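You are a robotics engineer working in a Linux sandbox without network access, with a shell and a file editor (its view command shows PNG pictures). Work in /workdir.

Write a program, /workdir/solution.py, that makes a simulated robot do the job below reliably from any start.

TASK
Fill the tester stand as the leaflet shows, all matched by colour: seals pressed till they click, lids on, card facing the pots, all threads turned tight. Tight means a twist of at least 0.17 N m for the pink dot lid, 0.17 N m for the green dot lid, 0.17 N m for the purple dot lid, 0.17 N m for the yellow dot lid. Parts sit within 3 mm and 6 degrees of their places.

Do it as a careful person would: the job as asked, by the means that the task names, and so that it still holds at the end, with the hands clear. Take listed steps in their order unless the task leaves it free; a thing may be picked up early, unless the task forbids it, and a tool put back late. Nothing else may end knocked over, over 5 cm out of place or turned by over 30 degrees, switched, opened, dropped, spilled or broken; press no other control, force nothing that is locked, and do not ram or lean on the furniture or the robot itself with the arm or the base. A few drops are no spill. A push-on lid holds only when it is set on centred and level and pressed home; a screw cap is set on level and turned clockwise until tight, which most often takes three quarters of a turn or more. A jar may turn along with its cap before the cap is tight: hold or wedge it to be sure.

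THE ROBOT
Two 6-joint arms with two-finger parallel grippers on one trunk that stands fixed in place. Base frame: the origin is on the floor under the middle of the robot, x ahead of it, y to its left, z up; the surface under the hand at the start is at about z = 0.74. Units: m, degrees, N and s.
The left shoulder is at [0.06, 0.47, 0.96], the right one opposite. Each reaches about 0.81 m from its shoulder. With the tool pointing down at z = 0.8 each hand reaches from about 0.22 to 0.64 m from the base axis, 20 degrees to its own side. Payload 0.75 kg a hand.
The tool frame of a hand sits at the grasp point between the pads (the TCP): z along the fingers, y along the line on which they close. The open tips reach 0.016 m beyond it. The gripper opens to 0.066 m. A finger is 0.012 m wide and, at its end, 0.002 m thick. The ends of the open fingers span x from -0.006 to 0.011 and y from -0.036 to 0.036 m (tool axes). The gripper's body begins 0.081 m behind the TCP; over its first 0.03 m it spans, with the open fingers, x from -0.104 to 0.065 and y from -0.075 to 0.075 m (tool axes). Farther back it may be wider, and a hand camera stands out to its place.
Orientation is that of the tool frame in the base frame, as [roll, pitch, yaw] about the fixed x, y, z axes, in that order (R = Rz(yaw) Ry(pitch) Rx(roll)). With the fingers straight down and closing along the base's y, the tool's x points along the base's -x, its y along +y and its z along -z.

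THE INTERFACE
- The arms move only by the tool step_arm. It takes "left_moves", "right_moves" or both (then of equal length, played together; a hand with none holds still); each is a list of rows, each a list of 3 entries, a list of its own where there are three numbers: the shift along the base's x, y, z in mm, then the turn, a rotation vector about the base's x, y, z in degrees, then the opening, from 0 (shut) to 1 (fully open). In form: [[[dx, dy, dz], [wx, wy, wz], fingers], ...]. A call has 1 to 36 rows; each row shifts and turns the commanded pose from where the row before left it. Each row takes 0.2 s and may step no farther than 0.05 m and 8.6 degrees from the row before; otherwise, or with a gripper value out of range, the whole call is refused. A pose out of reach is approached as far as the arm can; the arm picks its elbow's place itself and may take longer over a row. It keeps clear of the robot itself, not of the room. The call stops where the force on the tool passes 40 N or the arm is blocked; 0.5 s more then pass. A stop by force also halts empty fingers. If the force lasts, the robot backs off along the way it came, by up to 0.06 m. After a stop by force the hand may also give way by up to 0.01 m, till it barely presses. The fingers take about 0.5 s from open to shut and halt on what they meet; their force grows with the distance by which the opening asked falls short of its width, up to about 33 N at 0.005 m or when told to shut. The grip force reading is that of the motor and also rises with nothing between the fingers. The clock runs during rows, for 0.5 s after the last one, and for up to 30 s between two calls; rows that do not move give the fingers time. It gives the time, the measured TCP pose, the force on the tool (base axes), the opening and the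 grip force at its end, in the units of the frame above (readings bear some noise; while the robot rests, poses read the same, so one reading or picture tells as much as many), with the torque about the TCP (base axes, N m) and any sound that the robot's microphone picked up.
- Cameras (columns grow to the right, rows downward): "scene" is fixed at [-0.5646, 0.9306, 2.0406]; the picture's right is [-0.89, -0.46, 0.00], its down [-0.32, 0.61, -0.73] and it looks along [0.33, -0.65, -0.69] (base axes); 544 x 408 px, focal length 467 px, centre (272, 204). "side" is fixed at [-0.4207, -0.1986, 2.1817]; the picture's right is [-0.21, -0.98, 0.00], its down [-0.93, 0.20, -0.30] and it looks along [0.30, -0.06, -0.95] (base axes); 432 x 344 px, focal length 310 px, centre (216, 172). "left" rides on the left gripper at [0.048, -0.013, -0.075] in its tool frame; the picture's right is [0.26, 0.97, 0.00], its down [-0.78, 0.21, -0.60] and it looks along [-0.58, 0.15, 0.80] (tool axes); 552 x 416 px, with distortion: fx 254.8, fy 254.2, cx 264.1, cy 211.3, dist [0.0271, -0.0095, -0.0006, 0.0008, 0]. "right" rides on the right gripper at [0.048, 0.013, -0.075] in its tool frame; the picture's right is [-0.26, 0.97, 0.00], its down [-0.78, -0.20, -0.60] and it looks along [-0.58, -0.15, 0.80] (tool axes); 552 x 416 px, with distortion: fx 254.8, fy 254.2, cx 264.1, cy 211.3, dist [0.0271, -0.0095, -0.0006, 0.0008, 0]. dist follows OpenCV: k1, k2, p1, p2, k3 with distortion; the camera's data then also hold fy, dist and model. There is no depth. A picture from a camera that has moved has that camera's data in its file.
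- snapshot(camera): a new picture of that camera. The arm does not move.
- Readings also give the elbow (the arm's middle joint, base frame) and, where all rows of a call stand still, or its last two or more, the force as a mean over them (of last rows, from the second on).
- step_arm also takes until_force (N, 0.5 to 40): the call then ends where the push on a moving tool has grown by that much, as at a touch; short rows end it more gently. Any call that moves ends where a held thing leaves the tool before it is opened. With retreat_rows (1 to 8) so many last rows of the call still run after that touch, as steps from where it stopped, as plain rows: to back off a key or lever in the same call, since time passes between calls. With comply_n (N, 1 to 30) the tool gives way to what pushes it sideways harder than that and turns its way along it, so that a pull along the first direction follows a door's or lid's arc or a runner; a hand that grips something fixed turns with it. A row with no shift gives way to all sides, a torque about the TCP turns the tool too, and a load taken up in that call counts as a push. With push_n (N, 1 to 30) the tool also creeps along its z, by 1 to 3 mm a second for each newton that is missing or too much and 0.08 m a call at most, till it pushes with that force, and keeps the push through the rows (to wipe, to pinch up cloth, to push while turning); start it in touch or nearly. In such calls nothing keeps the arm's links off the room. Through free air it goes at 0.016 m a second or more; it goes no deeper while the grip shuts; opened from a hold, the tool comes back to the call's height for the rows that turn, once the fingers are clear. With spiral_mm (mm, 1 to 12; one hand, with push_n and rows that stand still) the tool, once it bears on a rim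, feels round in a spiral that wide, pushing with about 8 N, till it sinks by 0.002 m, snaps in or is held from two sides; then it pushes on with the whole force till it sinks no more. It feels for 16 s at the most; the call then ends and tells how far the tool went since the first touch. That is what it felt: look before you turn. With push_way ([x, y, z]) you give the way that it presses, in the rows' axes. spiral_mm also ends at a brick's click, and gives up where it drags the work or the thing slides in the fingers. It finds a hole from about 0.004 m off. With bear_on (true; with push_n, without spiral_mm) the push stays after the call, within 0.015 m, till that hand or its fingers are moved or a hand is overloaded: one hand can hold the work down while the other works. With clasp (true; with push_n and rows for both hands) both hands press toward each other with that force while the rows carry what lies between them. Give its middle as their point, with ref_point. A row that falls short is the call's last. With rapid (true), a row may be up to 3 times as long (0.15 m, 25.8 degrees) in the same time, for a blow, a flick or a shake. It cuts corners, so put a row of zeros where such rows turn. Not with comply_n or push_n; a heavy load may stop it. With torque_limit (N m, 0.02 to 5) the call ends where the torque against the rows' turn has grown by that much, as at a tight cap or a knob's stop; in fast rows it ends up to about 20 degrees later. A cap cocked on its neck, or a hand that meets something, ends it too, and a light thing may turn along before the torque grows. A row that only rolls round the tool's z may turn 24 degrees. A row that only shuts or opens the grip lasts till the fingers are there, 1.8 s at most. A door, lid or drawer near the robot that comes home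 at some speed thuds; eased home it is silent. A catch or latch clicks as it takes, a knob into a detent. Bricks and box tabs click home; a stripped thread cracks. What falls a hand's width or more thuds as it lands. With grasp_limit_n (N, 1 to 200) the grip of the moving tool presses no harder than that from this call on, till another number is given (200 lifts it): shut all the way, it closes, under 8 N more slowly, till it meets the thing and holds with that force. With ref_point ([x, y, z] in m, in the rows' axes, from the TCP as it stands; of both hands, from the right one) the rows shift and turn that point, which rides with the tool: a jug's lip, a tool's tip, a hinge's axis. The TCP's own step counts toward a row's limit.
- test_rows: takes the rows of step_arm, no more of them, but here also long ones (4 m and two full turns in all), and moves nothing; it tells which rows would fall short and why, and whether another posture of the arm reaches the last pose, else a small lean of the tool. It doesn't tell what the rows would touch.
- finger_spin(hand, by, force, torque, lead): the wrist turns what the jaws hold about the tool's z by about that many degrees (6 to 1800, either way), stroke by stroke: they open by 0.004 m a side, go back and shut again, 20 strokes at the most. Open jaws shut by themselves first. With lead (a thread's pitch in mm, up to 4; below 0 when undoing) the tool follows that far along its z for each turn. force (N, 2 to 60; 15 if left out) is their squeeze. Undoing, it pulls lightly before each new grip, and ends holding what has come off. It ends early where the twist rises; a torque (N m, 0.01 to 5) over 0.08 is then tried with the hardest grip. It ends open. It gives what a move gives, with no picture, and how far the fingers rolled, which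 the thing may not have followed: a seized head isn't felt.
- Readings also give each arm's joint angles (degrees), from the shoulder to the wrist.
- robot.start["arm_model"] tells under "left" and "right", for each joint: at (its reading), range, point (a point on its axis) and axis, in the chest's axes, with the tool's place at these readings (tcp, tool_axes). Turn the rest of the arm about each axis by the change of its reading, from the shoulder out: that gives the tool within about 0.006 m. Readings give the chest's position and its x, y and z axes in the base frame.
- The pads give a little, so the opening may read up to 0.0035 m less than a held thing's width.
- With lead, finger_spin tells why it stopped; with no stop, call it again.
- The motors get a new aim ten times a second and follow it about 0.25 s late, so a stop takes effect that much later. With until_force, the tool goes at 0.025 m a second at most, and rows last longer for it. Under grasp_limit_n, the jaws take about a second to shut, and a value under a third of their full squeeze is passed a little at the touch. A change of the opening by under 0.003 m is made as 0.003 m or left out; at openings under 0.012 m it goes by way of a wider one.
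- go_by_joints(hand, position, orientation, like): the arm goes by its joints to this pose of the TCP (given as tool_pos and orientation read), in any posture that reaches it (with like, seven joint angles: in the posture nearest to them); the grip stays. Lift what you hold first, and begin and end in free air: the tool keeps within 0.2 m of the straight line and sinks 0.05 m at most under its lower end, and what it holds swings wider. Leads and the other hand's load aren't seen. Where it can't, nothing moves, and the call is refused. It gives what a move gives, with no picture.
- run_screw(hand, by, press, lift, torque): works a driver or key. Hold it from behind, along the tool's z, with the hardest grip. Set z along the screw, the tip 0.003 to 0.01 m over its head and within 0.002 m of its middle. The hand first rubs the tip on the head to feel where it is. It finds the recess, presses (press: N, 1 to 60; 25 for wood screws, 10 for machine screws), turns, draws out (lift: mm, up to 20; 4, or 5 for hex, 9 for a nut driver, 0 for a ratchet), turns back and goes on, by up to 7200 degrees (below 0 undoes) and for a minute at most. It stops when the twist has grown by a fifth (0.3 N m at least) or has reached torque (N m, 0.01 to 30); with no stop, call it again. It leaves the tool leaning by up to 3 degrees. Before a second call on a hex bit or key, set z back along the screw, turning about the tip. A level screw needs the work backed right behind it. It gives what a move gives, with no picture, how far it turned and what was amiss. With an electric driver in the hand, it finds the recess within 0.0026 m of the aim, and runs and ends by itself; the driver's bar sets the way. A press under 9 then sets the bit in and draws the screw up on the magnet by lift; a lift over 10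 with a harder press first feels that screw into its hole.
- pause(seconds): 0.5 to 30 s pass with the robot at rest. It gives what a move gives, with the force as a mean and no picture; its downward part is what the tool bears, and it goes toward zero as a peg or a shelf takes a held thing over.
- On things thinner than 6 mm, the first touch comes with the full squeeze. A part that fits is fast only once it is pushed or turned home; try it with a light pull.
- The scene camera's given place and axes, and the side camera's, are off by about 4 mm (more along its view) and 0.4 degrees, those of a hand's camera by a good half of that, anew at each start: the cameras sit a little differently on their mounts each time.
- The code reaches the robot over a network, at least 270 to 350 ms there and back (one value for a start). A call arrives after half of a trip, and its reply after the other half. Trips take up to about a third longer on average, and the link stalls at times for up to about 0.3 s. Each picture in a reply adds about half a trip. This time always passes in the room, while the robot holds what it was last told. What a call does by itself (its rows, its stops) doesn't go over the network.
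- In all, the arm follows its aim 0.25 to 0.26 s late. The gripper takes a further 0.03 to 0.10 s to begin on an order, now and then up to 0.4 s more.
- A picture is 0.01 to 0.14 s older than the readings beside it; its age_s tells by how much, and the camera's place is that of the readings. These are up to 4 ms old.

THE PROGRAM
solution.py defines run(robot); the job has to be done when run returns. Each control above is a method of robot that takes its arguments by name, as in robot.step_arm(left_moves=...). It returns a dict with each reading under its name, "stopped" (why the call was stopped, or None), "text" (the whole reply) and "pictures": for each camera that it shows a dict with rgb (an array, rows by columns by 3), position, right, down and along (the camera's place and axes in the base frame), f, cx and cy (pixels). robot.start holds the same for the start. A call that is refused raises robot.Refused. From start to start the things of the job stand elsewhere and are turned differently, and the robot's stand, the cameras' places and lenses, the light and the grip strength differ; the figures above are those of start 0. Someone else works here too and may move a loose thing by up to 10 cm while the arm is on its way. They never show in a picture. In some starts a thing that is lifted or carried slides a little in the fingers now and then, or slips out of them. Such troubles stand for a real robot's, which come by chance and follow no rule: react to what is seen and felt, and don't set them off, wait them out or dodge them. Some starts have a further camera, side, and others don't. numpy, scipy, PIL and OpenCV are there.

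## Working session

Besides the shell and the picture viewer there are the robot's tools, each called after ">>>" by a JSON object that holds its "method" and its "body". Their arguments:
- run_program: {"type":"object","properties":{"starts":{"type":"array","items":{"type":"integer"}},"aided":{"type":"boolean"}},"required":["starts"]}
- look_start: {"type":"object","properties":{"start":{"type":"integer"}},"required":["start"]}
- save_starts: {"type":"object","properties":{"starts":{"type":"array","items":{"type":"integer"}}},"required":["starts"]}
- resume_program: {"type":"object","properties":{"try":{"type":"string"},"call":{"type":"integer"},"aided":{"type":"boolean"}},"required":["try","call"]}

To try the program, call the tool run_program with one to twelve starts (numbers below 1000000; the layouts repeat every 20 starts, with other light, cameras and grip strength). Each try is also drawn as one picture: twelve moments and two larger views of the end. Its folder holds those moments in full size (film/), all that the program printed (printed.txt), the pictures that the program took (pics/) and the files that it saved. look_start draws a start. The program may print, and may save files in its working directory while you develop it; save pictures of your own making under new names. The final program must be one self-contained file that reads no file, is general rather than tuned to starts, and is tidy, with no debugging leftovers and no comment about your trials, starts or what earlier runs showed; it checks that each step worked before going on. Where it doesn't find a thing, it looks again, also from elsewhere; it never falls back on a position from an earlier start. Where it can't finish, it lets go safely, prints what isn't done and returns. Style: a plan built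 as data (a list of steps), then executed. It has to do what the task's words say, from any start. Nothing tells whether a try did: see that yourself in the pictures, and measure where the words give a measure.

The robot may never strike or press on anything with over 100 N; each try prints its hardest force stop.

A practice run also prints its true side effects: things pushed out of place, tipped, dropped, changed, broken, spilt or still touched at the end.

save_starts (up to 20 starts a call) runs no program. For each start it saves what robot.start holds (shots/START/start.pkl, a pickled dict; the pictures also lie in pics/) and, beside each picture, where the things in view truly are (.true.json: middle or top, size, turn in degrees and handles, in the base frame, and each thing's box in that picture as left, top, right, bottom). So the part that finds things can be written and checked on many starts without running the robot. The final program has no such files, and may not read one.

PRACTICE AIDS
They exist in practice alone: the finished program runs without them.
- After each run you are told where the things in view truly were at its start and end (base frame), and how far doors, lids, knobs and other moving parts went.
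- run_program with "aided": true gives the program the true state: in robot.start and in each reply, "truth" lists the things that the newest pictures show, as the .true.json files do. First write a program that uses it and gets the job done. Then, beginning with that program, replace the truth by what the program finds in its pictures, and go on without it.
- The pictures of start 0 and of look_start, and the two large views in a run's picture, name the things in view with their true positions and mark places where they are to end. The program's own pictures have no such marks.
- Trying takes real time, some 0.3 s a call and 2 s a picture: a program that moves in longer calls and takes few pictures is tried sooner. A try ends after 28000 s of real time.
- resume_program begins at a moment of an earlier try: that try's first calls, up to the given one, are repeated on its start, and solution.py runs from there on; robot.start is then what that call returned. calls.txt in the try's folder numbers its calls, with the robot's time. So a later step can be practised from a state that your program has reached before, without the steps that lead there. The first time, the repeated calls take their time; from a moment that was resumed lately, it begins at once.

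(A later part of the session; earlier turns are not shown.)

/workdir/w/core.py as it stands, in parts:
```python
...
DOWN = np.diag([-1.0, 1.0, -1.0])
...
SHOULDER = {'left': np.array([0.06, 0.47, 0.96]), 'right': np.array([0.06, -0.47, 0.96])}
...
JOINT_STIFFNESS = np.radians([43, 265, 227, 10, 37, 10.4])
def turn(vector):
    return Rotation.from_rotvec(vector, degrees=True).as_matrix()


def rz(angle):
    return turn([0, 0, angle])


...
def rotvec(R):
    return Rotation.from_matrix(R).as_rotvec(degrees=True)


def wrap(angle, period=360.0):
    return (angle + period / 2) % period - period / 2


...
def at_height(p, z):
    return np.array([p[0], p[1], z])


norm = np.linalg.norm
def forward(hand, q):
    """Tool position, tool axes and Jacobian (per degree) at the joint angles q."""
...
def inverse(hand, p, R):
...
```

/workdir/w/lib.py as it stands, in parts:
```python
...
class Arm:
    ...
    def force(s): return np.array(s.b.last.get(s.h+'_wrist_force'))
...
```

>>> {"method": "run_program", "body": {"starts": [0,3], "aided": true}}

```text
start 0: the program ran to its end; ended at 139 s after 98 calls; force stops 0; side effects: none; picture: runs/009_start0/film.png
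truly, at the start (base frame, m): tester stand middle [0.49, 0.049, 0.754], turned -119.0 degrees; pink pot middle [0.438, 0.367, 0.765], turned -90.0 degrees; green pot middle [0.354, 0.367, 0.765], turned -90.0 degrees; purple pot middle [0.461, 0.28, 0.765], turned -78.0 degrees; yellow pot middle [0.354, 0.283, 0.765], turned -90.0 degrees; header card middle [0.511, 0.325, 0.794], turned -90.0 degrees; pink seal middle [0.535, -0.211, 0.752], turned 87.0 degrees; pink dot lid middle [0.393, -0.288, 0.756], turned 87.0 degrees; green seal middle [0.329, -0.201, 0.752], turned 87.0 degrees; green dot lid middle [0.531, -0.295, 0.756], turned 87.0 degrees; purple seal middle [0.467, -0.208, 0.752], turned 87.0 degrees; purple dot lid middle [0.325, -0.285, 0.756], turned 87.0 degrees; yellow seal middle [0.398, -0.205, 0.752], turned 87.0 degrees; yellow dot lid middle [0.462, -0.292, 0.756], turned 87.0 degrees; lid tray middle [0.43, -0.248, 0.745], turned -93.0 degrees; pot tray middle [0.422, 0.325, 0.75], turned -90.0 degrees
truly, at the end (base frame, m): tester stand middle [0.49, 0.049, 0.754], turned -119.0 degrees; pink pot middle [0.438, 0.367, 0.765], turned -90.0 degrees; green pot middle [0.354, 0.367, 0.765], turned -90.0 degrees; purple pot middle [0.461, 0.28, 0.765], turned -78.0 degrees; yellow pot middle [0.354, 0.283, 0.765], turned -90.0 degrees; header card middle [0.511, 0.325, 0.794], turned -90.0 degrees; pink seal middle [0.535, -0.211, 0.752], turned 87.0 degrees; pink dot lid middle [0.393, -0.288, 0.756], turned 87.0 degrees; green seal middle [0.329, -0.201, 0.752], turned 87.0 degrees; green dot lid middle [0.531, -0.295, 0.756], turned 87.0 degrees; purple seal middle [0.467, -0.208, 0.752], turned 87.0 degrees; purple dot lid middle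 [0.325, -0.285, 0.756], turned 87.0 degrees; yellow seal middle [0.398, -0.205, 0.752], turned 87.0 degrees; yellow dot lid middle [0.462, -0.292, 0.756], turned 87.0 degrees; lid tray middle [0.43, -0.248, 0.745], turned -93.0 degrees; pot tray middle [0.422, 0.325, 0.75], turned -90.0 degrees
rms
 [[ 1.2  0.8  1.2  0.7  0.9  0.7  0.6]
 [ 0.7  0.5  0.3  0.4  0.6  0.4  0.4]
 [ 0.9  1.8  2.0  2.2  1.1  0.9  1.7]
 [ 0.3  0.4  0.5  0.5  1.1  1.3  1.2]] 
max
 [[ 2.2  1.2  3.5  1.4  2.0  1.3  1.2]
 [ 1.4  1.1  0.7  1.1  1.3  1.1  0.9]
 [ 1.6  5.3  6.0  6.5  2.3  1.5  5.4]
 [ 0.7  0.6  1.1  1.2  1.8  1.7  1.8]]

start 3: the program ran to its end; ended at 134 s after 98 calls; force stops 0; side effects: none; picture: runs/009_start3/film.png
truly, at the start (base frame, m): tester stand middle [0.5, 0.052, 0.754], turned -99.0 degrees; pink pot middle [0.438, 0.367, 0.765], turned -90.0 degrees; green pot middle [0.354, 0.367, 0.765], turned -90.0 degrees; purple pot middle [0.438, 0.283, 0.765], turned -90.0 degrees; yellow pot middle [0.354, 0.283, 0.765], turned -90.0 degrees; header card middle [0.511, 0.325, 0.794], turned -90.0 degrees; pink seal middle [0.539, -0.198, 0.752], turned 87.0 degrees; pink dot lid middle [0.397, -0.275, 0.756], turned 87.0 degrees; green seal middle [0.332, -0.187, 0.752], turned 87.0 degrees; green dot lid middle [0.534, -0.282, 0.756], turned 87.0 degrees; purple seal middle [0.47, -0.194, 0.752], turned 87.0 degrees; purple dot lid middle [0.328, -0.271, 0.756], turned 87.0 degrees; yellow seal middle [0.393, -0.165, 0.753], turned 69.0 degrees; yellow dot lid middle [0.465, -0.278, 0.756], turned 87.0 degrees; lid tray middle [0.433, -0.234, 0.745], turned -93.0 degrees; pot tray middle [0.422, 0.325, 0.75], turned -90.0 degrees
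truly, at the end (base frame, m): tester stand middle [0.5, 0.052, 0.754], turned -99.0 degrees; pink pot middle [0.438, 0.367, 0.765], turned -90.0 degrees; green pot middle [0.354, 0.367, 0.765], turned -90.0 degrees; purple pot middle [0.438, 0.283, 0.765], turned -90.0 degrees; yellow pot middle [0.354, 0.283, 0.765], turned -90.0 degrees; header card middle [0.511, 0.325, 0.794], turned -90.0 degrees; pink seal middle [0.539, -0.198, 0.752], turned 87.0 degrees; pink dot lid middle [0.397, -0.275, 0.756], turned 87.0 degrees; green seal middle [0.332, -0.187, 0.752], turned 87.0 degrees; green dot lid middle [0.534, -0.282, 0.756], turned 87.0 degrees; purple seal middle [0.47, -0.194, 0.752], turned 87.0 degrees; purple dot lid middle [0.328, -0.271, 0.756], turned 87.0 degrees; yellow seal middle [0.393, -0.165, 0.753], turned 69.0 degrees; yellow dot lid middle [0.465, -0.278, 0.756], turned 87.0 degrees; lid tray middle [0.433, -0.234, 0.745], turned -93.0 degrees; pot tray middle [0.422, 0.325, 0.75], turned -90.0 degrees
rms
 [[ 1.3  1.2  1.1  1.1  1.0  1.7  1.5]
 [ 0.5  0.5  0.5  0.5  0.5  0.5  0.5]
 [ 1.1  1.7  1.9  1.9  1.3  1.7  3.5]
 [ 0.3  0.6  0.5  0.6  1.1  1.4  1.2]] 
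max
 [[  2.7   2.2   2.0   2.1   2.0   5.0   4.5]
 [  0.9   0.8   1.0   1.2   0.8   1.0   1.0]
 [  2.2   4.0   4.7   4.7   2.2   4.5  11.8]
 [  0.4   1.3   1.5   1.5   1.5   2.5   2.4]]
```

```bash
cd /workdir/w; python -c "
import pickle,numpy as np
np.set_printoptions(precision=1,suppress=True,linewidth=200,floatmode='fixed',sign=' ')
for s in (0,3):
  o=np.array(pickle.load(open(f'../runs/009_start{s}/log.pkl','rb')))
  for e in o: print(e[:,0],e[:,2],e[:,3])
"
```

```text
[ 0.9 -1.1  0.6 -0.2  1.4 -1.2 -0.8] [ 0.4  0.0  0.3  0.2  0.7  0.6  0.6] [ 0.4  0.2  0.3  0.1  0.4  1.1  1.0]
[ 0.5 -1.2  0.8  0.8 -0.8 -0.1 -0.2] [ 0.6  0.1  0.2  0.3 -0.7 -1.0 -0.9] [ 0.3  0.2  0.4  0.4  1.5  1.4  1.4]
[ 1.6 -0.6  0.4  0.8 -0.1 -0.2 -0.4] [ 1.0  0.3  0.6  0.6  1.3  0.2  0.1] [ 0.2  0.6  0.7  0.3  1.2  1.4  1.5]
[ 0.7 -0.3  0.1  0.6  0.7  0.6  0.5] [-1.1 -0.2  1.8  2.0 -0.2  0.0  0.2] [ 0.1  0.3  0.1  0.0  1.0  1.0  1.1]
[-0.1 -0.1  0.8 -0.2  2.0 -1.3 -1.2] [ 0.0  0.5  0.6  0.6  1.3  0.9  0.8] [ 0.2  0.3  0.2  0.3  0.3  1.3  1.2]
[-1.4 -0.7 -0.3  0.1  0.9 -0.9  1.0] [-0.2 -1.2 -1.1 -0.9 -0.4 -0.2 -0.3] [ 0.1  0.2  0.2  0.3  0.9  1.3  0.8]
[-0.5 -0.9  0.9 -0.4 -0.5  0.3 -0.9] [-1.4 -2.3 -2.1 -2.1 -1.3 -1.5 -1.2] [ 0.4  0.4  0.7  0.3  1.8  1.3  1.7]
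[-0.6  0.6  0.2  0.0 -0.3 -0.0 -0.0] [ 0.3  0.0  0.0  0.0 -0.5 -0.5 -0.5] [ 0.0  0.4  0.3  0.3  1.3  1.2  1.2]
[ 1.9  0.9  0.8 -1.2  0.8 -0.2 -0.7] [ 0.6  0.5  0.4  0.3  1.3  1.1  1.1] [ 0.2  0.6  0.7  1.2  1.4  1.7  1.8]
[ 2.2 -0.8  3.5 -0.0  0.9 -0.7  0.3] [ 1.6  5.3  6.0  6.5  2.3  1.1  5.4] [ 0.7  0.1  1.1  0.4  0.4  1.0  0.5]
[-0.5  0.1 -0.2 -0.2 -0.1 -0.9 -0.3] [ 1.6  1.4  1.5  1.6 -1.0 -0.8 -0.5] [ 0.2  0.3  0.3  0.2  0.9  1.2  1.0]
[ 1.2 -1.2  1.5 -1.4 -0.4 -0.8  0.1] [ 0.0 -1.0 -1.3 -1.9 -1.0 -1.1 -0.9] [ 0.3  0.5  0.4  0.5  1.0  1.1  0.8]
[-0.0 -1.2  0.6 -0.5  1.3 -1.7  0.2] [ 0.4 -0.5 -0.4 -0.8  1.3  0.9  0.8] [ 0.3  0.1  0.6  0.4  0.1  0.8  0.3]
[-0.1  0.2  0.4  0.2  1.0 -1.2  0.9] [-1.0 -2.0 -2.0 -1.7  0.1 -0.3 -0.6] [ 0.4  0.1  0.2  0.3  1.2  1.8  1.2]
[ 1.9 -1.5  1.8  1.2 -0.6 -0.9  1.2] [ 1.8  1.4  1.5  1.5  2.2  1.7  1.7] [ 0.2  0.9  0.1  0.1  1.4  1.5  0.9]
[ 1.1 -0.7  0.8 -1.9  0.3 -1.9  0.3] [ 0.0 -0.9 -1.9 -2.2  1.3  0.9  0.2] [ 0.3  0.7  0.4  0.9  0.7  1.3  0.8]
[ 1.3 -2.2  1.1  1.0  0.3  0.2  1.0] [ 1.6  1.2  1.4  1.4 -1.0 -0.8  0.2] [ 0.3  0.8  0.2  0.2  1.2  1.4  1.2]
[-1.1 -1.0 -0.8  1.0 -0.5  0.2  0.3] [-0.4 -1.6 -1.5 -1.3 -1.9 -1.9 -1.8] [ 0.2  0.2  0.0  0.6  1.4  1.2  1.3]
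[ 0.0 -1.4 -1.0  0.6  0.7  0.6  0.6] [ 0.0 -0.7 -0.2  0.1 -0.6 -0.7 -0.6] [ 0.3  0.2  0.2  0.3  1.1  1.1  1.1]
[-0.2 -0.7 -0.1 -0.3  1.1 -0.5 -0.7] [-0.5 -1.5 -1.6 -1.5  1.8  1.1  1.1] [ 0.2  0.3  0.1  0.0  0.7  1.2  1.3]
[ 2.7 -1.9  1.0  0.9 -0.3  0.2 -1.0] [-0.1 -1.4 -1.3 -1.6  1.9  1.0 -0.2] [ 0.0  1.3  0.5  0.5  1.5  1.3  1.6]
[ 2.0  0.1 -2.0 -2.1 -0.5 -5.0 -4.5] [ -0.8  -4.0  -4.7  -4.7   0.8  -4.5 -11.8] [ 0.4  0.9  1.5  1.5  1.2  2.5  2.4]
[-0.5  0.7 -1.2  0.6 -1.8 -1.1 -0.6] [ 1.2  0.6  0.4  0.0 -0.1 -0.9 -1.4] [ 0.2  0.4  0.3  0.3  1.2  0.9  0.7]
[ 1.5 -0.3  0.3 -1.7  2.0  0.2 -0.0] [ 2.2  1.5  1.6  1.7  0.4  0.3  0.2] [ 0.4  0.1  0.3  0.6  0.4  0.9  1.0]
```

```bash
cd /workdir/w; cat > arm.py <<'E'


class Arm:
    """One arm, in the poses that its motors read. Aims lead the wanted joint angles by sag, friction and load."""

    def __init__(self, robot, hand):
        self.robot, self.hand = robot, hand
        self.bias, self.way, self.push = np.zeros(6), np.zeros(6), np.zeros(3)
        self.read(robot.start)
        self.opening = min(self.width / 0.066, 1.0)
        self.command = None

    def read(self, reply):
        hand = self.hand
        self.reply = reply
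        self.p = np.array(reply[hand + '_tool_pos'])
        q = np.array(reply[hand + '_joint angles'])[[0, 1, 3, 4, 5, 6]]
        q *= [-1, 1, 1, -1, 1, -1] if hand == 'left' else 1
        p, _, J = forward(hand, q)
        self.q = q + np.linalg.pinv(J[:3]) @ (self.p - p)
        self.R = forward(hand, self.q)[1]
        self.width = reply[hand + '_gripper_width']
        self.force = np.array(reply.get(hand + '_mean force', reply[hand + '_wrist_force']))
        self.torque = np.array(reply[hand + '_torque'])

    def start_at(self, p, R):
        """Goes to a free pose by the joints, after which the commanded pose is known."""
        angles = Rotation.from_matrix(R).as_euler('xyz', degrees=True)
        self.read(self.robot.go_by_joints(hand=self.hand, position=[float(v) for v in p], orientation=angles.tolist()))
        self.command = (np.array(p, float), R)

    def play(self, path, push=None, opening=None, still=0, learn=True, **options):
        """Runs a list of joint poses, a row each, while the push on the work changes evenly to the given force."""
        push = self.push if push is None else np.array(push, float)
        self.opening = self.opening if opening is None else opening
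        poses, last, way = [], self.q, np.zeros(6)
        for k, q in enumerate(path, 1):
            p, _, J = forward(self.hand, q)
            out = norm((p - SHOULDER[self.hand])[:2])
            moving = np.abs(q - last) > 0.03
            way, last = np.where(moving, np.sign(q - last), way), np.where(moving, q, last)
            sag = np.array([0, -2.2 * out, -0.6, 0, 0, 0])
            friction = np.array([0.22, 0.2 + out, 0.45, 0.1, 0.11, 0.25]) * np.where(way, way, 0.6 * self.way)
            load = np.degrees(J[:3].T @ (self.push + (push - self.push) * k / len(path))) / JOINT_STIFFNESS
            poses.append(forward(self.hand, q + sag + friction + load + self.bias)[:2])
        self.way, self.push = np.where(way, way, self.way), push
        rows = []
        for p, R in poses + poses[-1:] * still:
            shift, spin = p - self.command[0], rotvec(R @ self.command[1].T)
            rolling = norm(shift) < 1e-6 and norm(np.cross(spin, R[:, 2])) < 1e-3
            parts = int(max(norm(shift) / 0.049, norm(spin) / (23.5 if rolling else 8.5))) + 1
            rows += [[(1000 * shift / parts).tolist(), (spin / parts).tolist(), float(self.opening)]] * parts
            self.command = (p, R)
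        for first in range(0, len(rows), 36):
            reply = self.robot.step_arm(**{self.hand + '_moves': rows[first:first + 36]}, **options)
            self.read(reply)
            if reply['stopped'] or 'short by' in reply['text']:
                self.command, self.push = (self.p, self.R), np.zeros(3)
                return False
        if learn and not push.any():
            self.bias = np.clip(self.bias + np.where(way, path[-1] - self.q, 0), -0.7, 0.7)
        return True

    def move(self, p, R, step=0.04, **options):
        """Moves along a straight line; the wrist rolls the way that its range allows."""
        goal = inverse(self.hand, p, R)
        count = int(max(norm(p - self.p) / step, abs(goal[5] - self.q[5] - goal[0] + self.q[0]) / 7.5, norm(rotvec(R @ self.R.T)) / 7.5)) + 1
        path = [inverse(self.hand, self.p + (p - self.p) * t, forward(self.hand, self.q + (goal - self.q) * t)[1])
                for t in np.arange(1, count + 1) / count]
        return self.play(path, **options)

    def trim(self, p, R, joints=(3, 4, 5), rows=1, **options):
        """A small move by few joints: the wrist for sideways, the shoulder for up and down."""
        joints = list(joints)
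        weight = np.array([1, 1, 1 in joints, 0.002, 0.002, 0.05])
        J = forward(self.hand, self.q)[2][:, joints] * weight[:, None]
        change = np.zeros(6)
        change[joints] = np.linalg.lstsq(J, np.r_[p - self.p, np.radians(rotvec(R @ self.R.T))] * weight, rcond=None)[0]
        change[np.abs(change) < 0.06] = 0
        return self.play([self.q + change * k / rows for k in range(1, rows + 1)], **options)

    def grip(self, opening, still=4, **options):
        self.opening = opening
        self.read(self.robot.step_arm(**{self.hand + '_moves': [[[0, 0, 0], [0, 0, 0], float(opening)]] * still}, **options))
        if self.reply['stopped']:
            self.command = (self.p, self.R)
        return self.width
E
cat > dev.py <<'E'
import pickle
np.set_printoptions(precision=4, suppress=True, linewidth=200)
class Spy:
    """wraps robot: logs, prints odd lines, keeps truth"""
    def __init__(s,r): s.r=r; s.start=r.start; s.tr={}; s.log=[]; s.note('start',{},r.start,False); s.Refused=r.Refused
    def note(s,n,k,rep,pr=True):
        s.log.append((n,k,rep)); s.last=rep
        for t in rep.get('truth',[]): s.tr[t['name']]=t
        if pr and n!='snapshot':
            for l in rep['text'].split('\n'):
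                if l and not l.startswith(('left','right','time_s','chest')): print('  >>',len(s.log)-1,l[:300])
    def __getattr__(s,n):
        def f(**k):
            rep=getattr(s.r,n)(**k); s.note(n,k,rep); return rep
        return f
    def c(s,n): return np.array(s.tr[n]['centre'],float)
    def ts(s,*ns): return ' '.join('%s %s y%d t%d%s|'%(n.split()[-1],s.tr[n]['centre'],s.tr[n]['yaw'],s.tr[n]['tilt'],{k:v for k,v in s.tr[n].items() if k not in ('name','centre','size','yaw','tilt','foot_top_z','box')} or '') for n in ns)
    def save(s): pickle.dump(s.log,open('log.pkl','wb'))
E
cat > e5.py <<'E'
def run(robot):
    b=Spy(robot); a=Arm(b,'right'); a.opening=0
    ER,Ep=turn([1.6,-.4,-5.6]),np.array([-.0022,.0045,-.0004])
    def st(*n): print(len(b.log)-1,'tcp',a.p+Ep,'tilt',((ER@a.R)[:2,2]*57.3).round(1),'F',a.force,a.torque,'w',a.width,b.ts(*n))
    N=('yellow seal','yellow pot','tester stand')
    R=ER.T@rz(45)@DOWN; a.start_at(a.p+[0,0,.03],R); b.snapshot(camera='right')
    p=at_height(a.p,.828); a.move(p,R,.01)
    for i in range(2):
        p=at_height(a.p+b.c('yellow pot')-b.c('yellow seal'),.822); a.trim(p,R,(1,3,4,5),still=1); st(*N)
    p=at_height(a.p+b.c('yellow pot')-b.c('yellow seal'),.812); a.trim(p,R,(1,3,4,5),3); st(*N)
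    q=a.q.copy()
    for F in (6,12,18,24,32,40):
        a.play([q]*2,push=[0,0,-F],still=2); st(*N)
        if b.c('yellow seal')[2]<.796: break
    b.snapshot(camera='right')
    a.play([a.q]*2,push=[0,0,0]); a.grip(.5); st(*N)
    a.move(at_height(a.p,.87),R); b.snapshot(camera='right'); st(*N)
    R=ER.T@DOWN
    a.move(np.array([.416,-.272,.86]),R,opening=1); b.snapshot(camera='right')
    Ep=np.array([-.0005,.0034,0]); c=b.c('yellow dot lid')+[.001,0,0]-Ep
    a.move(at_height(c,.79),R,.02); a.trim(at_height(c,.79),R); a.move(at_height(c,.767),R,.008); st('yellow dot lid')
    a.grip(0); st('yellow dot lid'); a.move(at_height(c,.87),R,.02)
    w=b.c('yellow pot'); R=ER.T@rz(195)@DOWN
    a.move(at_height(w-Ep,.86),R); b.snapshot(camera='right')
    N=('yellow dot lid','yellow pot'); a.move(at_height(w-Ep,.832),R,.01)
    for i in range(2):
        p=at_height(a.p+b.c('yellow pot')-b.c('yellow dot lid'),.828); a.trim(p,R,(1,3,4,5),still=1); st(*N)
    print(a.q,a.bias,a.way,a.command); b.save()
E
cat core.py arm.py dev.py e5.py > ../solution.py
```

```text
(no output)
```

>>> {"method": "resume_program", "body": {"try": "006_start10", "call": 67, "aided": true}}

```text
start 10: the program ran to its end; ended at 138 s after 29 calls; force stops 0; side effects: honey pot lid is still touched; picture: runs/010_start10/film.png
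truly, at the start (base frame, m): tester stand middle [0.427, 0.032, 0.754], turned -169.0 degrees; pink pot middle [0.384, 0.362, 0.765], turned -88.0 degrees; green pot middle [0.3, 0.359, 0.765], turned -88.0 degrees; purple pot middle [0.394, 0.289, 0.765], turned 165.0 degrees; yellow pot middle [0.303, 0.275, 0.765], turned -88.0 degrees; header card middle [0.459, 0.322, 0.794], turned -88.0 degrees; pink seal middle [0.485, -0.188, 0.752], turned 90.0 degrees; pink dot lid middle [0.347, -0.272, 0.756], turned 90.0 degrees; green seal middle [0.278, -0.188, 0.752], turned 90.0 degrees; green dot lid middle [0.485, -0.272, 0.756], turned 90.0 degrees; purple seal middle [0.416, -0.188, 0.752], turned 90.0 degrees; purple dot lid middle [0.278, -0.272, 0.756], turned 90.0 degrees; yellow seal middle [0.347, -0.188, 0.752], turned 90.0 degrees; yellow dot lid middle [0.416, -0.272, 0.756], turned 90.0 degrees; lid tray middle [0.382, -0.23, 0.745], turned -90.0 degrees; pot tray middle [0.369, 0.319, 0.75], turned -88.0 degrees
truly, at the end (base frame, m): tester stand middle [0.427, 0.032, 0.754], turned -169.0 degrees; pink pot middle [0.384, 0.362, 0.765], turned -88.0 degrees; green pot middle [0.3, 0.359, 0.765], turned -88.0 degrees; purple pot middle [0.394, 0.289, 0.765], turned 165.0 degrees; yellow pot middle [0.317, 0.018, 0.773], turned -168.0 degrees; header card middle [0.459, 0.322, 0.794], turned -88.0 degrees; pink seal middle [0.486, -0.188, 0.752], turned 90.0 degrees; green seal middle [0.279, -0.188, 0.752], turned 90.0 degrees; green dot lid middle [0.486, -0.272, 0.756], turned 90.0 degrees; purple dot lid middle [0.279, -0.272, 0.756], turned 90.0 degrees; yellow seal middle [0.317, 0.018, 0.796], turned 134.0 degrees; yellow dot lid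 middle [0.317, 0.017, 0.817], turned -74.0 degrees; pot tray middle [0.369, 0.319, 0.75], turned -88.0 degrees; lid tray middle [0.382, -0.23, 0.745], turned -90.0 degrees; tester leaflet middle [0.731, -0.036, 0.873], turned -96.0 degrees
5 1.5] F [ 0.29  0.56 10.53] [-0.03 -0.09 -0.05] w 0.0128 seal [0.315, 0.018, 0.797] y135 t2| pot [0.316, 0.018, 0.773] y-167 t0| stand [0.427, 0.032, 0.754] y-169 t0|
8 tcp [0.318  0.0201 0.8122] tilt [0.6 1.6] F [-1.09 -2.58 14.87] [-0.08  0.08 -0.01] w 0.0128 seal [0.316, 0.018, 0.797] y135 t2| pot [0.316, 0.018, 0.773] y-167 t0| stand [0.427, 0.032, 0.754] y-169 t0|
9 tcp [0.3181 0.0202 0.8121] tilt [0.5 1.5] F [-2.16 -4.74 18.57] [0.06 0.01 0.02] w 0.0128 seal [0.316, 0.018, 0.797] y135 t2| pot [0.316, 0.018, 0.773] y-167 t0| stand [0.427, 0.032, 0.754] y-169 t0|
10 tcp [0.318  0.02   0.8122] tilt [0.6 1.5] F [ 1.75  2.79 16.82] [ 0.1   0.   -0.03] w 0.0128 seal [0.316, 0.018, 0.797] y135 t2| pot [0.316, 0.018, 0.773] y-167 t0| stand [0.427, 0.032, 0.754] y-169 t0|
  >> 11 heard: snap
11 tcp [0.3186 0.0195 0.8115] tilt [0.6 1.4] F [ 0.51  0.17 23.53] [-0.09 -0.08 -0.02] w 0.0128 seal [0.316, 0.018, 0.796] y135 t1| pot [0.316, 0.018, 0.773] y-168 t1| stand [0.427, 0.032, 0.754] y-169 t0|
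12 tcp [0.3186 0.0194 0.8114] tilt [0.6 1.4] F [ 3.66  5.94 28.78] [-0.23  0.01  0.02] w 0.0128 seal [0.316, 0.017, 0.796] y135 t1| pot [0.316, 0.018, 0.773] y-168 t1| stand [0.427, 0.032, 0.754] y-169 t0|
15 tcp [0.3187 0.02   0.8119] tilt [0.7 1.5] F [ 1.91  3.15 -0.63] [-0.04 -0.01 -0.02] w 0.0328 seal [0.317, 0.018, 0.796] y134 t0| pot [0.317, 0.018, 0.773] y-168 t0| stand [0.427, 0.032, 0.754] y-169 t0|
17 tcp [0.3197 0.0181 0.8637] tilt [ 0.  -0.3] F [-0.4  0.1 -2.6] [0.08 0.01 0.06] w 0.0328 seal [0.317, 0.018, 0.796] y134 t0| pot [0.317, 0.018, 0.773] y-168 t0| stand [0.427, 0.032, 0.754] y-169 t0|
22 tcp [ 0.4157 -0.2743  0.766 ] tilt [-0.1 -0.2] F [-1.3  0.6  1.8] [-0.02  0.01 -0.09] w 0.066 lid [0.417, -0.272, 0.756] y90 t0|
23 tcp [ 0.4162 -0.2746  0.7656] tilt [ 0.  -0.1] F [0.   0.38 2.77] [ 0.07  0.08 -0.02] w 0.0494 lid [0.417, -0.276, 0.756] y90 t0|
28 tcp [0.3189 0.0165 0.8259] tilt [ 0.2 -0.5] F [-2.3 -3.7  2. ] [-0.04  0.12  0.08] w 0.0494 lid [0.316, 0.017, 0.816] y-74 t1| pot [0.317, 0.018, 0.773] y-168 t0|
29 tcp [0.32   0.0165 0.826 ] tilt [ 0.5 -0.6] F [-0.3  0.4 -3. ] [ 0.1  -0.01  0.01] w 0.0494 lid [0.317, 0.017, 0.817] y-74 t1| pot [0.317, 0.018, 0.773] y-168 t0|
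[  62.1213   49.4357   56.7555   -1.2923   75.5837 -137.9   ] [ 0.0012 -0.2792 -0.2064  0.0088 -0.1544 -0.0465] [ 1. -1.  1. -1. -1.  1.] (array([0.3235, 0.0208, 0.8502]), array([[ 0.9375,  0.3466,  0.0308],
       [ 0.3465, -0.938 ,  0.0084],
       [ 0.0318,  0.0028, -0.9995]]))
```

```bash
cd /workdir/w; head -8 ../runs/010_start10/printed.txt | cut -c1-220; tail -2 ../runs/010_start10/calls.txt; python - <<'E'
import pickle
L=pickle.load(open('../runs/010_start10/log.pkl','rb'))
print([ (k,v) for k,v in L[11][2].items() if 'hear' in k or 'sound' in k])
E
cat > e6.py <<'E'
def run(robot):
    b=Spy(robot); a=Arm(b,'right'); a.opening=0
    a.bias=np.array([ 0.0012,-0.2792,-0.2064,0.0088,-0.1544,-0.0465]); a.way=np.array([1,-1,1,-1,-1,1.])
    a.command=(np.array([0.3235, 0.0208, 0.8502]),Rotation.from_matrix([[ 0.9375,0.3466,0.0308],[0.3465,-0.938,0.0084],[0.0318,0.0028,-0.9995]]).as_matrix())
    ER,Ep=turn([1.6,-.4,-5.6]),np.array([-.0005,.0034,0])
    def st(*n): print(len(b.log)-1,'tcp',a.p+Ep,'q6 %.0f'%a.q[5],'F',a.force.round(0),a.torque[2],'w',a.width,b.ts(*n))
    N=('yellow dot lid','yellow pot'); R=a.R; p=a.p.copy()
    for z in (.82,.815,.81):
        a.trim(at_height(p,z),R,(1,3,4,5),2,learn=False); st(*N)
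    b.snapshot(camera='right')
    a.play([a.q]*2,push=[0,0,-8],still=1); st(*N)
    for i in range(10):
        ok=a.play([a.q+[0,0,0,0,0,15*k] for k in (1,2)],push=[0,0,-8 if i<7 else -15]); st(*N)
    b.snapshot(camera='right'); print(a.q,a.bias,a.way,a.command); b.save()
E
cat core.py arm.py dev.py e6.py > ../solution.py
```

```text
4 tcp [0.3189 0.0211 0.823 ] tilt [0.8 1.7] F [-0.6  0.8  2.3] [-0.06  0.03  0.06] w 0.0128 seal [0.317, 0.019, 0.808] y135 t2| pot [0.317, 0.018, 0.773] y-168 t0| stand [0.427, 0.032, 0.754] y-169 t0|
5 tcp [0.3189 0.0186 0.8203] tilt [0.8 1. ] F [0.7 1.5 1.8] [-0.02  0.06  0.04] w 0.0128 seal [0.317, 0.016, 0.805] y134 t1| pot [0.317, 0.018, 0.773] y-168 t0| stand [0.427, 0.032, 0.754] y-169 t0|
6 tcp [0.3178 0.02   0.8131] tilt [0.5 1.4] F [-1.4 -1.2  2.6] [-0.09 -0.01 -0.03] w 0.0128 seal [0.316, 0.018, 0.798] y135 t2| pot [0.316, 0.018, 0.773] y-167 t0| stand [0.427, 0.032, 0.754] y-169 t0|
7 tcp [0.3176 0.0196 0.8126] tilt [0.5 1.5] F [ 0.29  0.56 10.53] [-0.03 -0.09 -0.05] w 0.0128 seal [0.315, 0.018, 0.797] y135 t2| pot [0.316, 0.018, 0.773] y-167 t0| stand [0.427, 0.032, 0.754] y-169 t0|
8 tcp [0.318  0.0201 0.8122] tilt [0.6 1.6] F [-1.09 -2.58 14.87] [-0.08  0.08 -0.01] w 0.0128 seal [0.316, 0.018, 0.797] y135 t2| pot [0.316, 0.018, 0.773] y-167 t0| stand [0.427, 0.032, 0.754] y-169 t0|
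9 tcp [0.3181 0.0202 0.8121] tilt [0.5 1.5] F [-2.16 -4.74 18.57] [0.06 0.01 0.02] w 0.0128 seal [0.316, 0.018, 0.797] y135 t2| pot [0.316, 0.018, 0.773] y-167 t0| stand [0.427, 0.032, 0.754] y-169 t0|
10 tcp [0.318  0.02   0.8122] tilt [0.6 1.5] F [ 1.75  2.79 16.82] [ 0.1   0.   -0.03] w 0.0128 seal [0.316, 0.018, 0.797] y135 t2| pot [0.316, 0.018, 0.773] y-167 t0| stand [0.427, 0.032, 0.754] y-169 t0|
  >> 11 heard: snap
95 136.5 s step_arm
96 137.8 s step_arm
[('heard', 'snap')]
```

>>> {"method": "resume_program", "body": {"try": "010_start10", "call": 96, "aided": true}}

```text
start 10: the program crashed; ended at 139 s after 1 calls; force stops 0; side effects: honey pot lid is still touched; picture: runs/011_start10/film.png
truly, at the start (base frame, m): tester stand middle [0.427, 0.032, 0.754], turned -169.0 degrees; pink pot middle [0.384, 0.362, 0.765], turned -88.0 degrees; green pot middle [0.3, 0.359, 0.765], turned -88.0 degrees; purple pot middle [0.394, 0.289, 0.765], turned 165.0 degrees; yellow pot middle [0.303, 0.275, 0.765], turned -88.0 degrees; header card middle [0.459, 0.322, 0.794], turned -88.0 degrees; pink seal middle [0.485, -0.188, 0.752], turned 90.0 degrees; pink dot lid middle [0.347, -0.272, 0.756], turned 90.0 degrees; green seal middle [0.278, -0.188, 0.752], turned 90.0 degrees; green dot lid middle [0.485, -0.272, 0.756], turned 90.0 degrees; purple seal middle [0.416, -0.188, 0.752], turned 90.0 degrees; purple dot lid middle [0.278, -0.272, 0.756], turned 90.0 degrees; yellow seal middle [0.347, -0.188, 0.752], turned 90.0 degrees; yellow dot lid middle [0.416, -0.272, 0.756], turned 90.0 degrees; lid tray middle [0.382, -0.23, 0.745], turned -90.0 degrees; pot tray middle [0.369, 0.319, 0.75], turned -88.0 degrees
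truly, at the end (base frame, m): tester stand middle [0.427, 0.032, 0.754], turned -169.0 degrees; pink pot middle [0.384, 0.362, 0.765], turned -88.0 degrees; green pot middle [0.3, 0.359, 0.765], turned -88.0 degrees; purple pot middle [0.394, 0.289, 0.765], turned 165.0 degrees; yellow pot middle [0.317, 0.018, 0.773], turned -168.0 degrees; header card middle [0.459, 0.322, 0.794], turned -88.0 degrees; pink seal middle [0.486, -0.188, 0.752], turned 90.0 degrees; green seal middle [0.279, -0.188, 0.752], turned 90.0 degrees; green dot lid middle [0.486, -0.272, 0.756], turned 90.0 degrees; purple dot lid middle [0.279, -0.272, 0.756], turned 90.0 degrees; yellow seal middle [0.317, 0.018, 0.796], turned 134.0 degrees; yellow dot lid middle [0.319, 0.019, 0.814], turned -74.0 degrees; pot tray middle [0.369, 0.319, 0.75], turned -88.0 degrees; lid tray middle [0.382, -0.23, 0.745], turned -90.0 degrees; tester leaflet middle [0.731, -0.036, 0.873], turned -96.0 degrees
Traceback (most recent call last):
  File "solution.py", line 184, in run
    a.trim(at_height(p,z),R,(1,3,4,5),2,learn=False); st(*N)
                                                      ~~^^^^
  File "solution.py", line 181, in st
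    def st(*n): print(len(b.log)-1,'tcp',a.p+Ep,'q6 %.0f'%a.q[5],'F',a.force.round(0),a.torque[2],'w',a.width,b.ts(*n))
                                                                                                              ~~~~^^^^
  File "solution.py", line 174, in ts
    def ts(s,*ns): return ' '.join('%s %s y%d t%d%s|'%(n.split()[-1],s.tr[n]['centre'],s.tr[n]['yaw'],s.tr[n]['tilt'],{k:v for k,v in s.tr[n].items() if k not in ('name','centre','size','yaw','tilt','foot_top_z','box')} or '') for n in ns)
                          ~~~~~~~~^^^^^^^^^^^^^^^^^^^^^^^^^^^^^^^^^^^^^^^^^^^^^^^^^^^^^^^^^^^^^^^^^^^^^^^^^^^^^^^^^^^^^^^^^^^^^^^^^^^^^^^^^^^^^^^^^^^^^^^^^^^^^^^^^^^^^^^^^^^^^^^^^^^^^^^^^^^^^^^^^^^^^^^^^^^^^^^^^^^^^^^^^^^^^^^^^^^^^^^^^^^^^
  File "solution.py", line 174, in <genexpr>
    def ts(s,*ns): return ' '.join('%s %s y%d t%d%s|'%(n.split()[-1],s.tr[n]['centre'],s.tr[n]['yaw'],s.tr[n]['tilt'],{k:v for k,v in s.tr[n].items() if k not in ('name','centre','size','yaw','tilt','foot_top_z','box')} or '') for n in ns)
                                                                     ~~~~^^^
KeyError: 'yellow dot lid'
```

```bash
cd /workdir; cat $(ls -d runs/* | tail -1)/printed.txt | cut -c1-220
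```

```text
Traceback (most recent call last):
  File "solution.py", line 184, in run
    a.trim(at_height(p,z),R,(1,3,4,5),2,learn=False); st(*N)
                                                      ~~^^^^
  File "solution.py", line 181, in st
    def st(*n): print(len(b.log)-1,'tcp',a.p+Ep,'q6 %.0f'%a.q[5],'F',a.force.round(0),a.torque[2],'w',a.width,b.ts(*n))
                                                                                                              ~~~~^^^^
  File "solution.py", line 174, in ts
    def ts(s,*ns): return ' '.join('%s %s y%d t%d%s|'%(n.split()[-1],s.tr[n]['centre'],s.tr[n]['yaw'],s.tr[n]['tilt'],{k:v for k,v in s.tr[n].items() if k not in ('name','centre','size','yaw','tilt','foot_top_z','box')} 
                          ~~~~~~~~^^^^^^^^^^^^^^^^^^^^^^^^^^^^^^^^^^^^^^^^^^^^^^^^^^^^^^^^^^^^^^^^^^^^^^^^^^^^^^^^^^^^^^^^^^^^^^^^^^^^^^^^^^^^^^^^^^^^^^^^^^^^^^^^^^^^^^^^^^^^^^^^^^^^^^^^^^^^^^^^^^^^^^^^^^^^^^^^^^^^^^^^^^
  File "solution.py", line 174, in <genexpr>
    def ts(s,*ns): return ' '.join('%s %s y%d t%d%s|'%(n.split()[-1],s.tr[n]['centre'],s.tr[n]['yaw'],s.tr[n]['tilt'],{k:v for k,v in s.tr[n].items() if k not in ('name','centre','size','yaw','tilt','foot_top_z','box')} 
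                                                                     ~~~~^^^
KeyError: 'yellow dot lid'
```

```bash
cd /workdir/w; python - <<'E'
s=open('e6.py').read()
s=s.replace("    for z in (.82,.815,.81):","""    import os; print(os.getcwd(),os.path.exists('/workdir/runs/010_start10/log.pkl'))
    b.snapshot(camera='right'); st(*N); p=a.p+b.c('yellow pot')-b.c('yellow dot lid')
    for z in (.82,.815,.81):""")
open('e6.py','w').write(s)
E
cat core.py arm.py dev.py e6.py > ../solution.py
```

```text
(no output)
```

>>> {"method": "resume_program", "body": {"try": "010_start10", "call": 96, "aided": true}}

```text
start 10: the program ran to its end; ended at 160 s after 17 calls; force stops 0; side effects: honey pot lid is still touched; picture: runs/012_start10/film.png
truly, at the start (base frame, m): tester stand middle [0.427, 0.032, 0.754], turned -169.0 degrees; pink pot middle [0.384, 0.362, 0.765], turned -88.0 degrees; green pot middle [0.3, 0.359, 0.765], turned -88.0 degrees; purple pot middle [0.394, 0.289, 0.765], turned 165.0 degrees; yellow pot middle [0.303, 0.275, 0.765], turned -88.0 degrees; header card middle [0.459, 0.322, 0.794], turned -88.0 degrees; pink seal middle [0.485, -0.188, 0.752], turned 90.0 degrees; pink dot lid middle [0.347, -0.272, 0.756], turned 90.0 degrees; green seal middle [0.278, -0.188, 0.752], turned 90.0 degrees; green dot lid middle [0.485, -0.272, 0.756], turned 90.0 degrees; purple seal middle [0.416, -0.188, 0.752], turned 90.0 degrees; purple dot lid middle [0.278, -0.272, 0.756], turned 90.0 degrees; yellow seal middle [0.347, -0.188, 0.752], turned 90.0 degrees; yellow dot lid middle [0.416, -0.272, 0.756], turned 90.0 degrees; lid tray middle [0.382, -0.23, 0.745], turned -90.0 degrees; pot tray middle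 [0.369, 0.319, 0.75], turned -88.0 degrees
truly, at the end (base frame, m): tester stand middle [0.427, 0.032, 0.754], turned -169.0 degrees; pink pot middle [0.384, 0.362, 0.765], turned -88.0 degrees; green pot middle [0.3, 0.359, 0.765], turned -88.0 degrees; purple pot middle [0.394, 0.289, 0.765], turned 165.0 degrees; yellow pot middle [0.317, 0.02, 0.773], turned 173.0 degrees; header card middle [0.459, 0.322, 0.794], turned -88.0 degrees; pink seal middle [0.486, -0.188, 0.752], turned 90.0 degrees; pink dot lid middle [0.348, -0.272, 0.756], turned 90.0 degrees; green seal middle [0.279, -0.188, 0.752], turned 90.0 degrees; green dot lid middle [0.486, -0.272, 0.756], turned 90.0 degrees; purple seal middle [0.417, -0.188, 0.752], turned 90.0 degrees; purple dot lid middle [0.279, -0.272, 0.756], turned 90.0 degrees; yellow seal middle [0.317, 0.02, 0.796], turned 115.0 degrees; yellow dot lid middle [0.317, 0.02, 0.798], turned -9.0 degrees; pot tray middle [0.369, 0.319, 0.75], turned -88.0 degrees; lid tray middle [0.382, -0.23, 0.745], turned -90.0 degrees
/workdir/runs/012_start10 True
1 tcp [0.3202 0.0166 0.826 ] q6 -138 F [ 0.  0. -2.] 0.04 w 0.0494 lid [0.317, 0.017, 0.817] y-74 t1| pot [0.317, 0.018, 0.773] y-168 t0|
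2 tcp [0.321  0.02   0.8237] q6 -138 F [0. 1. 2.] 0.03 w 0.0494 lid [0.319, 0.021, 0.814] y-74 t1| pot [0.317, 0.018, 0.773] y-168 t0|
3 tcp [0.3213 0.0188 0.8179] q6 -138 F [-1. -1.  1.] 0.04 w 0.0494 lid [0.319, 0.019, 0.809] y-74 t0| pot [0.317, 0.018, 0.773] y-168 t0|
4 tcp [0.3218 0.0199 0.817 ] q6 -138 F [-2. -2.  6.] 0.06 w 0.0494 lid [0.319, 0.02, 0.808] y-74 t0| pot [0.318, 0.019, 0.773] y-168 t0|
6 tcp [0.322  0.0201 0.8156] q6 -138 F [3. 3. 6.] 0.02 w 0.0494 lid [0.32, 0.021, 0.806] y-74 t5| pot [0.317, 0.019, 0.773] y-168 t0|
7 tcp [0.3208 0.0195 0.8125] q6 -108 F [-1. -3.  4.] 0.03 w 0.0494 lid [0.319, 0.02, 0.804] y-103 t10| pot [0.316, 0.02, 0.773] y-177 t0|
8 tcp [0.3208 0.0189 0.8119] q6 -79 F [ 1. -1.  6.] 0.12 w 0.0494 lid [0.319, 0.019, 0.803] y-132 t8| pot [0.317, 0.02, 0.773] y-179 t0|
9 tcp [0.3194 0.019  0.8103] q6 -49 F [ 0. -1.  6.] 0.06 w 0.0494 lid [0.317, 0.02, 0.801] y-162 t3| pot [0.317, 0.02, 0.773] y-180 t0|
10 tcp [0.319  0.019  0.8088] q6 -20 F [2. 0. 7.] 0.11 w 0.0494 lid [0.317, 0.02, 0.8] y169 t0| pot [0.317, 0.02, 0.773] y176 t0|
11 tcp [0.3189 0.0191 0.8085] q6 10 F [2. 2. 9.] 0.1 w 0.0494 lid [0.317, 0.02, 0.8] y139 t0| pot [0.317, 0.02, 0.773] y175 t0|
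12 tcp [0.3188 0.0192 0.8083] q6 40 F [ 1. -0.  8.] 0.08 w 0.0494 lid [0.317, 0.02, 0.799] y110 t0| pot [0.317, 0.02, 0.773] y175 t0|
13 tcp [0.319  0.0193 0.8082] q6 69 F [2. 1. 8.] 0.09 w 0.0494 lid [0.317, 0.02, 0.799] y80 t0| pot [0.317, 0.02, 0.773] y174 t0|
14 tcp [0.319  0.0195 0.8077] q6 99 F [ 1.  0. 14.] 0.11 w 0.0494 lid [0.317, 0.02, 0.799] y51 t0| pot [0.317, 0.02, 0.773] y174 t0|
15 tcp [0.3191 0.0195 0.8073] q6 129 F [ 1. -0. 13.] 0.09 w 0.0494 lid [0.317, 0.02, 0.799] y21 t0| pot [0.317, 0.02, 0.773] y174 t0|
16 tcp [0.3193 0.0196 0.8069] q6 158 F [ 0. -2. 13.] 0.09 w 0.0494 lid [0.317, 0.02, 0.798] y-9 t0| pot [0.317, 0.02, 0.773] y173 t0|
[ 62.1619  50.4337  58.6255  -0.8131  71.4545 158.4   ] [ 0.0012 -0.2792 -0.2064  0.0088 -0.1544 -0.0465] [ 1.  1.  1.  1. -1.  1.] (array([0.3158, 0.0138, 0.7975]), array([[ 0.1109,  0.9938, -0.0052],
       [ 0.9933, -0.111 , -0.0308],
       [-0.0312, -0.0017, -0.9995]]))
```

```bash
cd /workdir; cat $(ls -d runs/* | tail -1)/printed.txt | cut -c1-220 | head -12
```

```text
/workdir/runs/012_start10 True
1 tcp [0.3202 0.0166 0.826 ] q6 -138 F [ 0.  0. -2.] 0.04 w 0.0494 lid [0.317, 0.017, 0.817] y-74 t1| pot [0.317, 0.018, 0.773] y-168 t0|
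2 tcp [0.321  0.02   0.8237] q6 -138 F [0. 1. 2.] 0.03 w 0.0494 lid [0.319, 0.021, 0.814] y-74 t1| pot [0.317, 0.018, 0.773] y-168 t0|
3 tcp [0.3213 0.0188 0.8179] q6 -138 F [-1. -1.  1.] 0.04 w 0.0494 lid [0.319, 0.019, 0.809] y-74 t0| pot [0.317, 0.018, 0.773] y-168 t0|
4 tcp [0.3218 0.0199 0.817 ] q6 -138 F [-2. -2.  6.] 0.06 w 0.0494 lid [0.319, 0.02, 0.808] y-74 t0| pot [0.318, 0.019, 0.773] y-168 t0|
6 tcp [0.322  0.0201 0.8156] q6 -138 F [3. 3. 6.] 0.02 w 0.0494 lid [0.32, 0.021, 0.806] y-74 t5| pot [0.317, 0.019, 0.773] y-168 t0|
7 tcp [0.3208 0.0195 0.8125] q6 -108 F [-1. -3.  4.] 0.03 w 0.0494 lid [0.319, 0.02, 0.804] y-103 t10| pot [0.316, 0.02, 0.773] y-177 t0|
8 tcp [0.3208 0.0189 0.8119] q6 -79 F [ 1. -1.  6.] 0.12 w 0.0494 lid [0.319, 0.019, 0.803] y-132 t8| pot [0.317, 0.02, 0.773] y-179 t0|
9 tcp [0.3194 0.019  0.8103] q6 -49 F [ 0. -1.  6.] 0.06 w 0.0494 lid [0.317, 0.02, 0.801] y-162 t3| pot [0.317, 0.02, 0.773] y-180 t0|
10 tcp [0.319  0.019  0.8088] q6 -20 F [2. 0. 7.] 0.11 w 0.0494 lid [0.317, 0.02, 0.8] y169 t0| pot [0.317, 0.02, 0.773] y176 t0|
11 tcp [0.3189 0.0191 0.8085] q6 10 F [2. 2. 9.] 0.1 w 0.0494 lid [0.317, 0.02, 0.8] y139 t0| pot [0.317, 0.02, 0.773] y175 t0|
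12 tcp [0.3188 0.0192 0.8083] q6 40 F [ 1. -0.  8.] 0.08 w 0.0494 lid [0.317, 0.02, 0.799] y110 t0| pot [0.317, 0.02, 0.773] y175 t0|
```

```bash
cd /workdir/w; cat > e7.py <<'E'
def run(robot):
    b=Spy(robot); a=Arm(b,'right'); a.opening=0
    a.bias=np.array([ 0.0012,-0.2792,-0.2064,0.0088,-0.1544,-0.0465]); a.way=np.array([1,1,1,1,-1,1.]); a.push=np.array([0,0,-15.])
    a.command=(np.array([0.3158, 0.0138, 0.7975]),Rotation.from_matrix([[ 0.1109,  0.9938, -0.0052],[ 0.9933, -0.111 , -0.0308],[-0.0312, -0.0017, -0.9995]]).as_matrix())
    Ep=np.array([-.0005,.0034,0])
    def st(*n): print(len(b.log)-1,'tcp',a.p+Ep,'q6 %.0f'%a.q[5],'F',a.force.round(0),a.torque[2],'w',a.width,b.ts(*n))
    N=('yellow dot lid','yellow pot'); b.snapshot(camera='right')
    a.play([a.q]*2,push=[0,0,0],learn=False); a.grip(1); st(*N)
    a.play([a.q+[0,0,0,0,0,-20*k] for k in range(1,16)],learn=False); st(*N); a.grip(0); st(*N)
    a.play([a.q]*2,push=[0,0,-15],still=1); st(*N)
    F=15
    for i in range(14):
        y=b.tr['yellow pot']['yaw']
        ok=a.play([a.q+[0,0,0,0,0,10*k] for k in (1,2)],push=[0,0,-F],still=2); st(*N)
        if abs(wrap(b.tr['yellow pot']['yaw']-y))>8: F+=8; print('F',F)
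        if F>45 or not ok: break
    a.play([a.q]*2,push=[0,0,0],learn=False); a.grip(1); st(*N)
    a.move(a.p+[0,0,.06],a.R); b.snapshot(camera='right'); print(b.tr['yellow dot lid']); b.save()
E
cat core.py arm.py dev.py e7.py > ../solution.py
```

```text
(no output)
```

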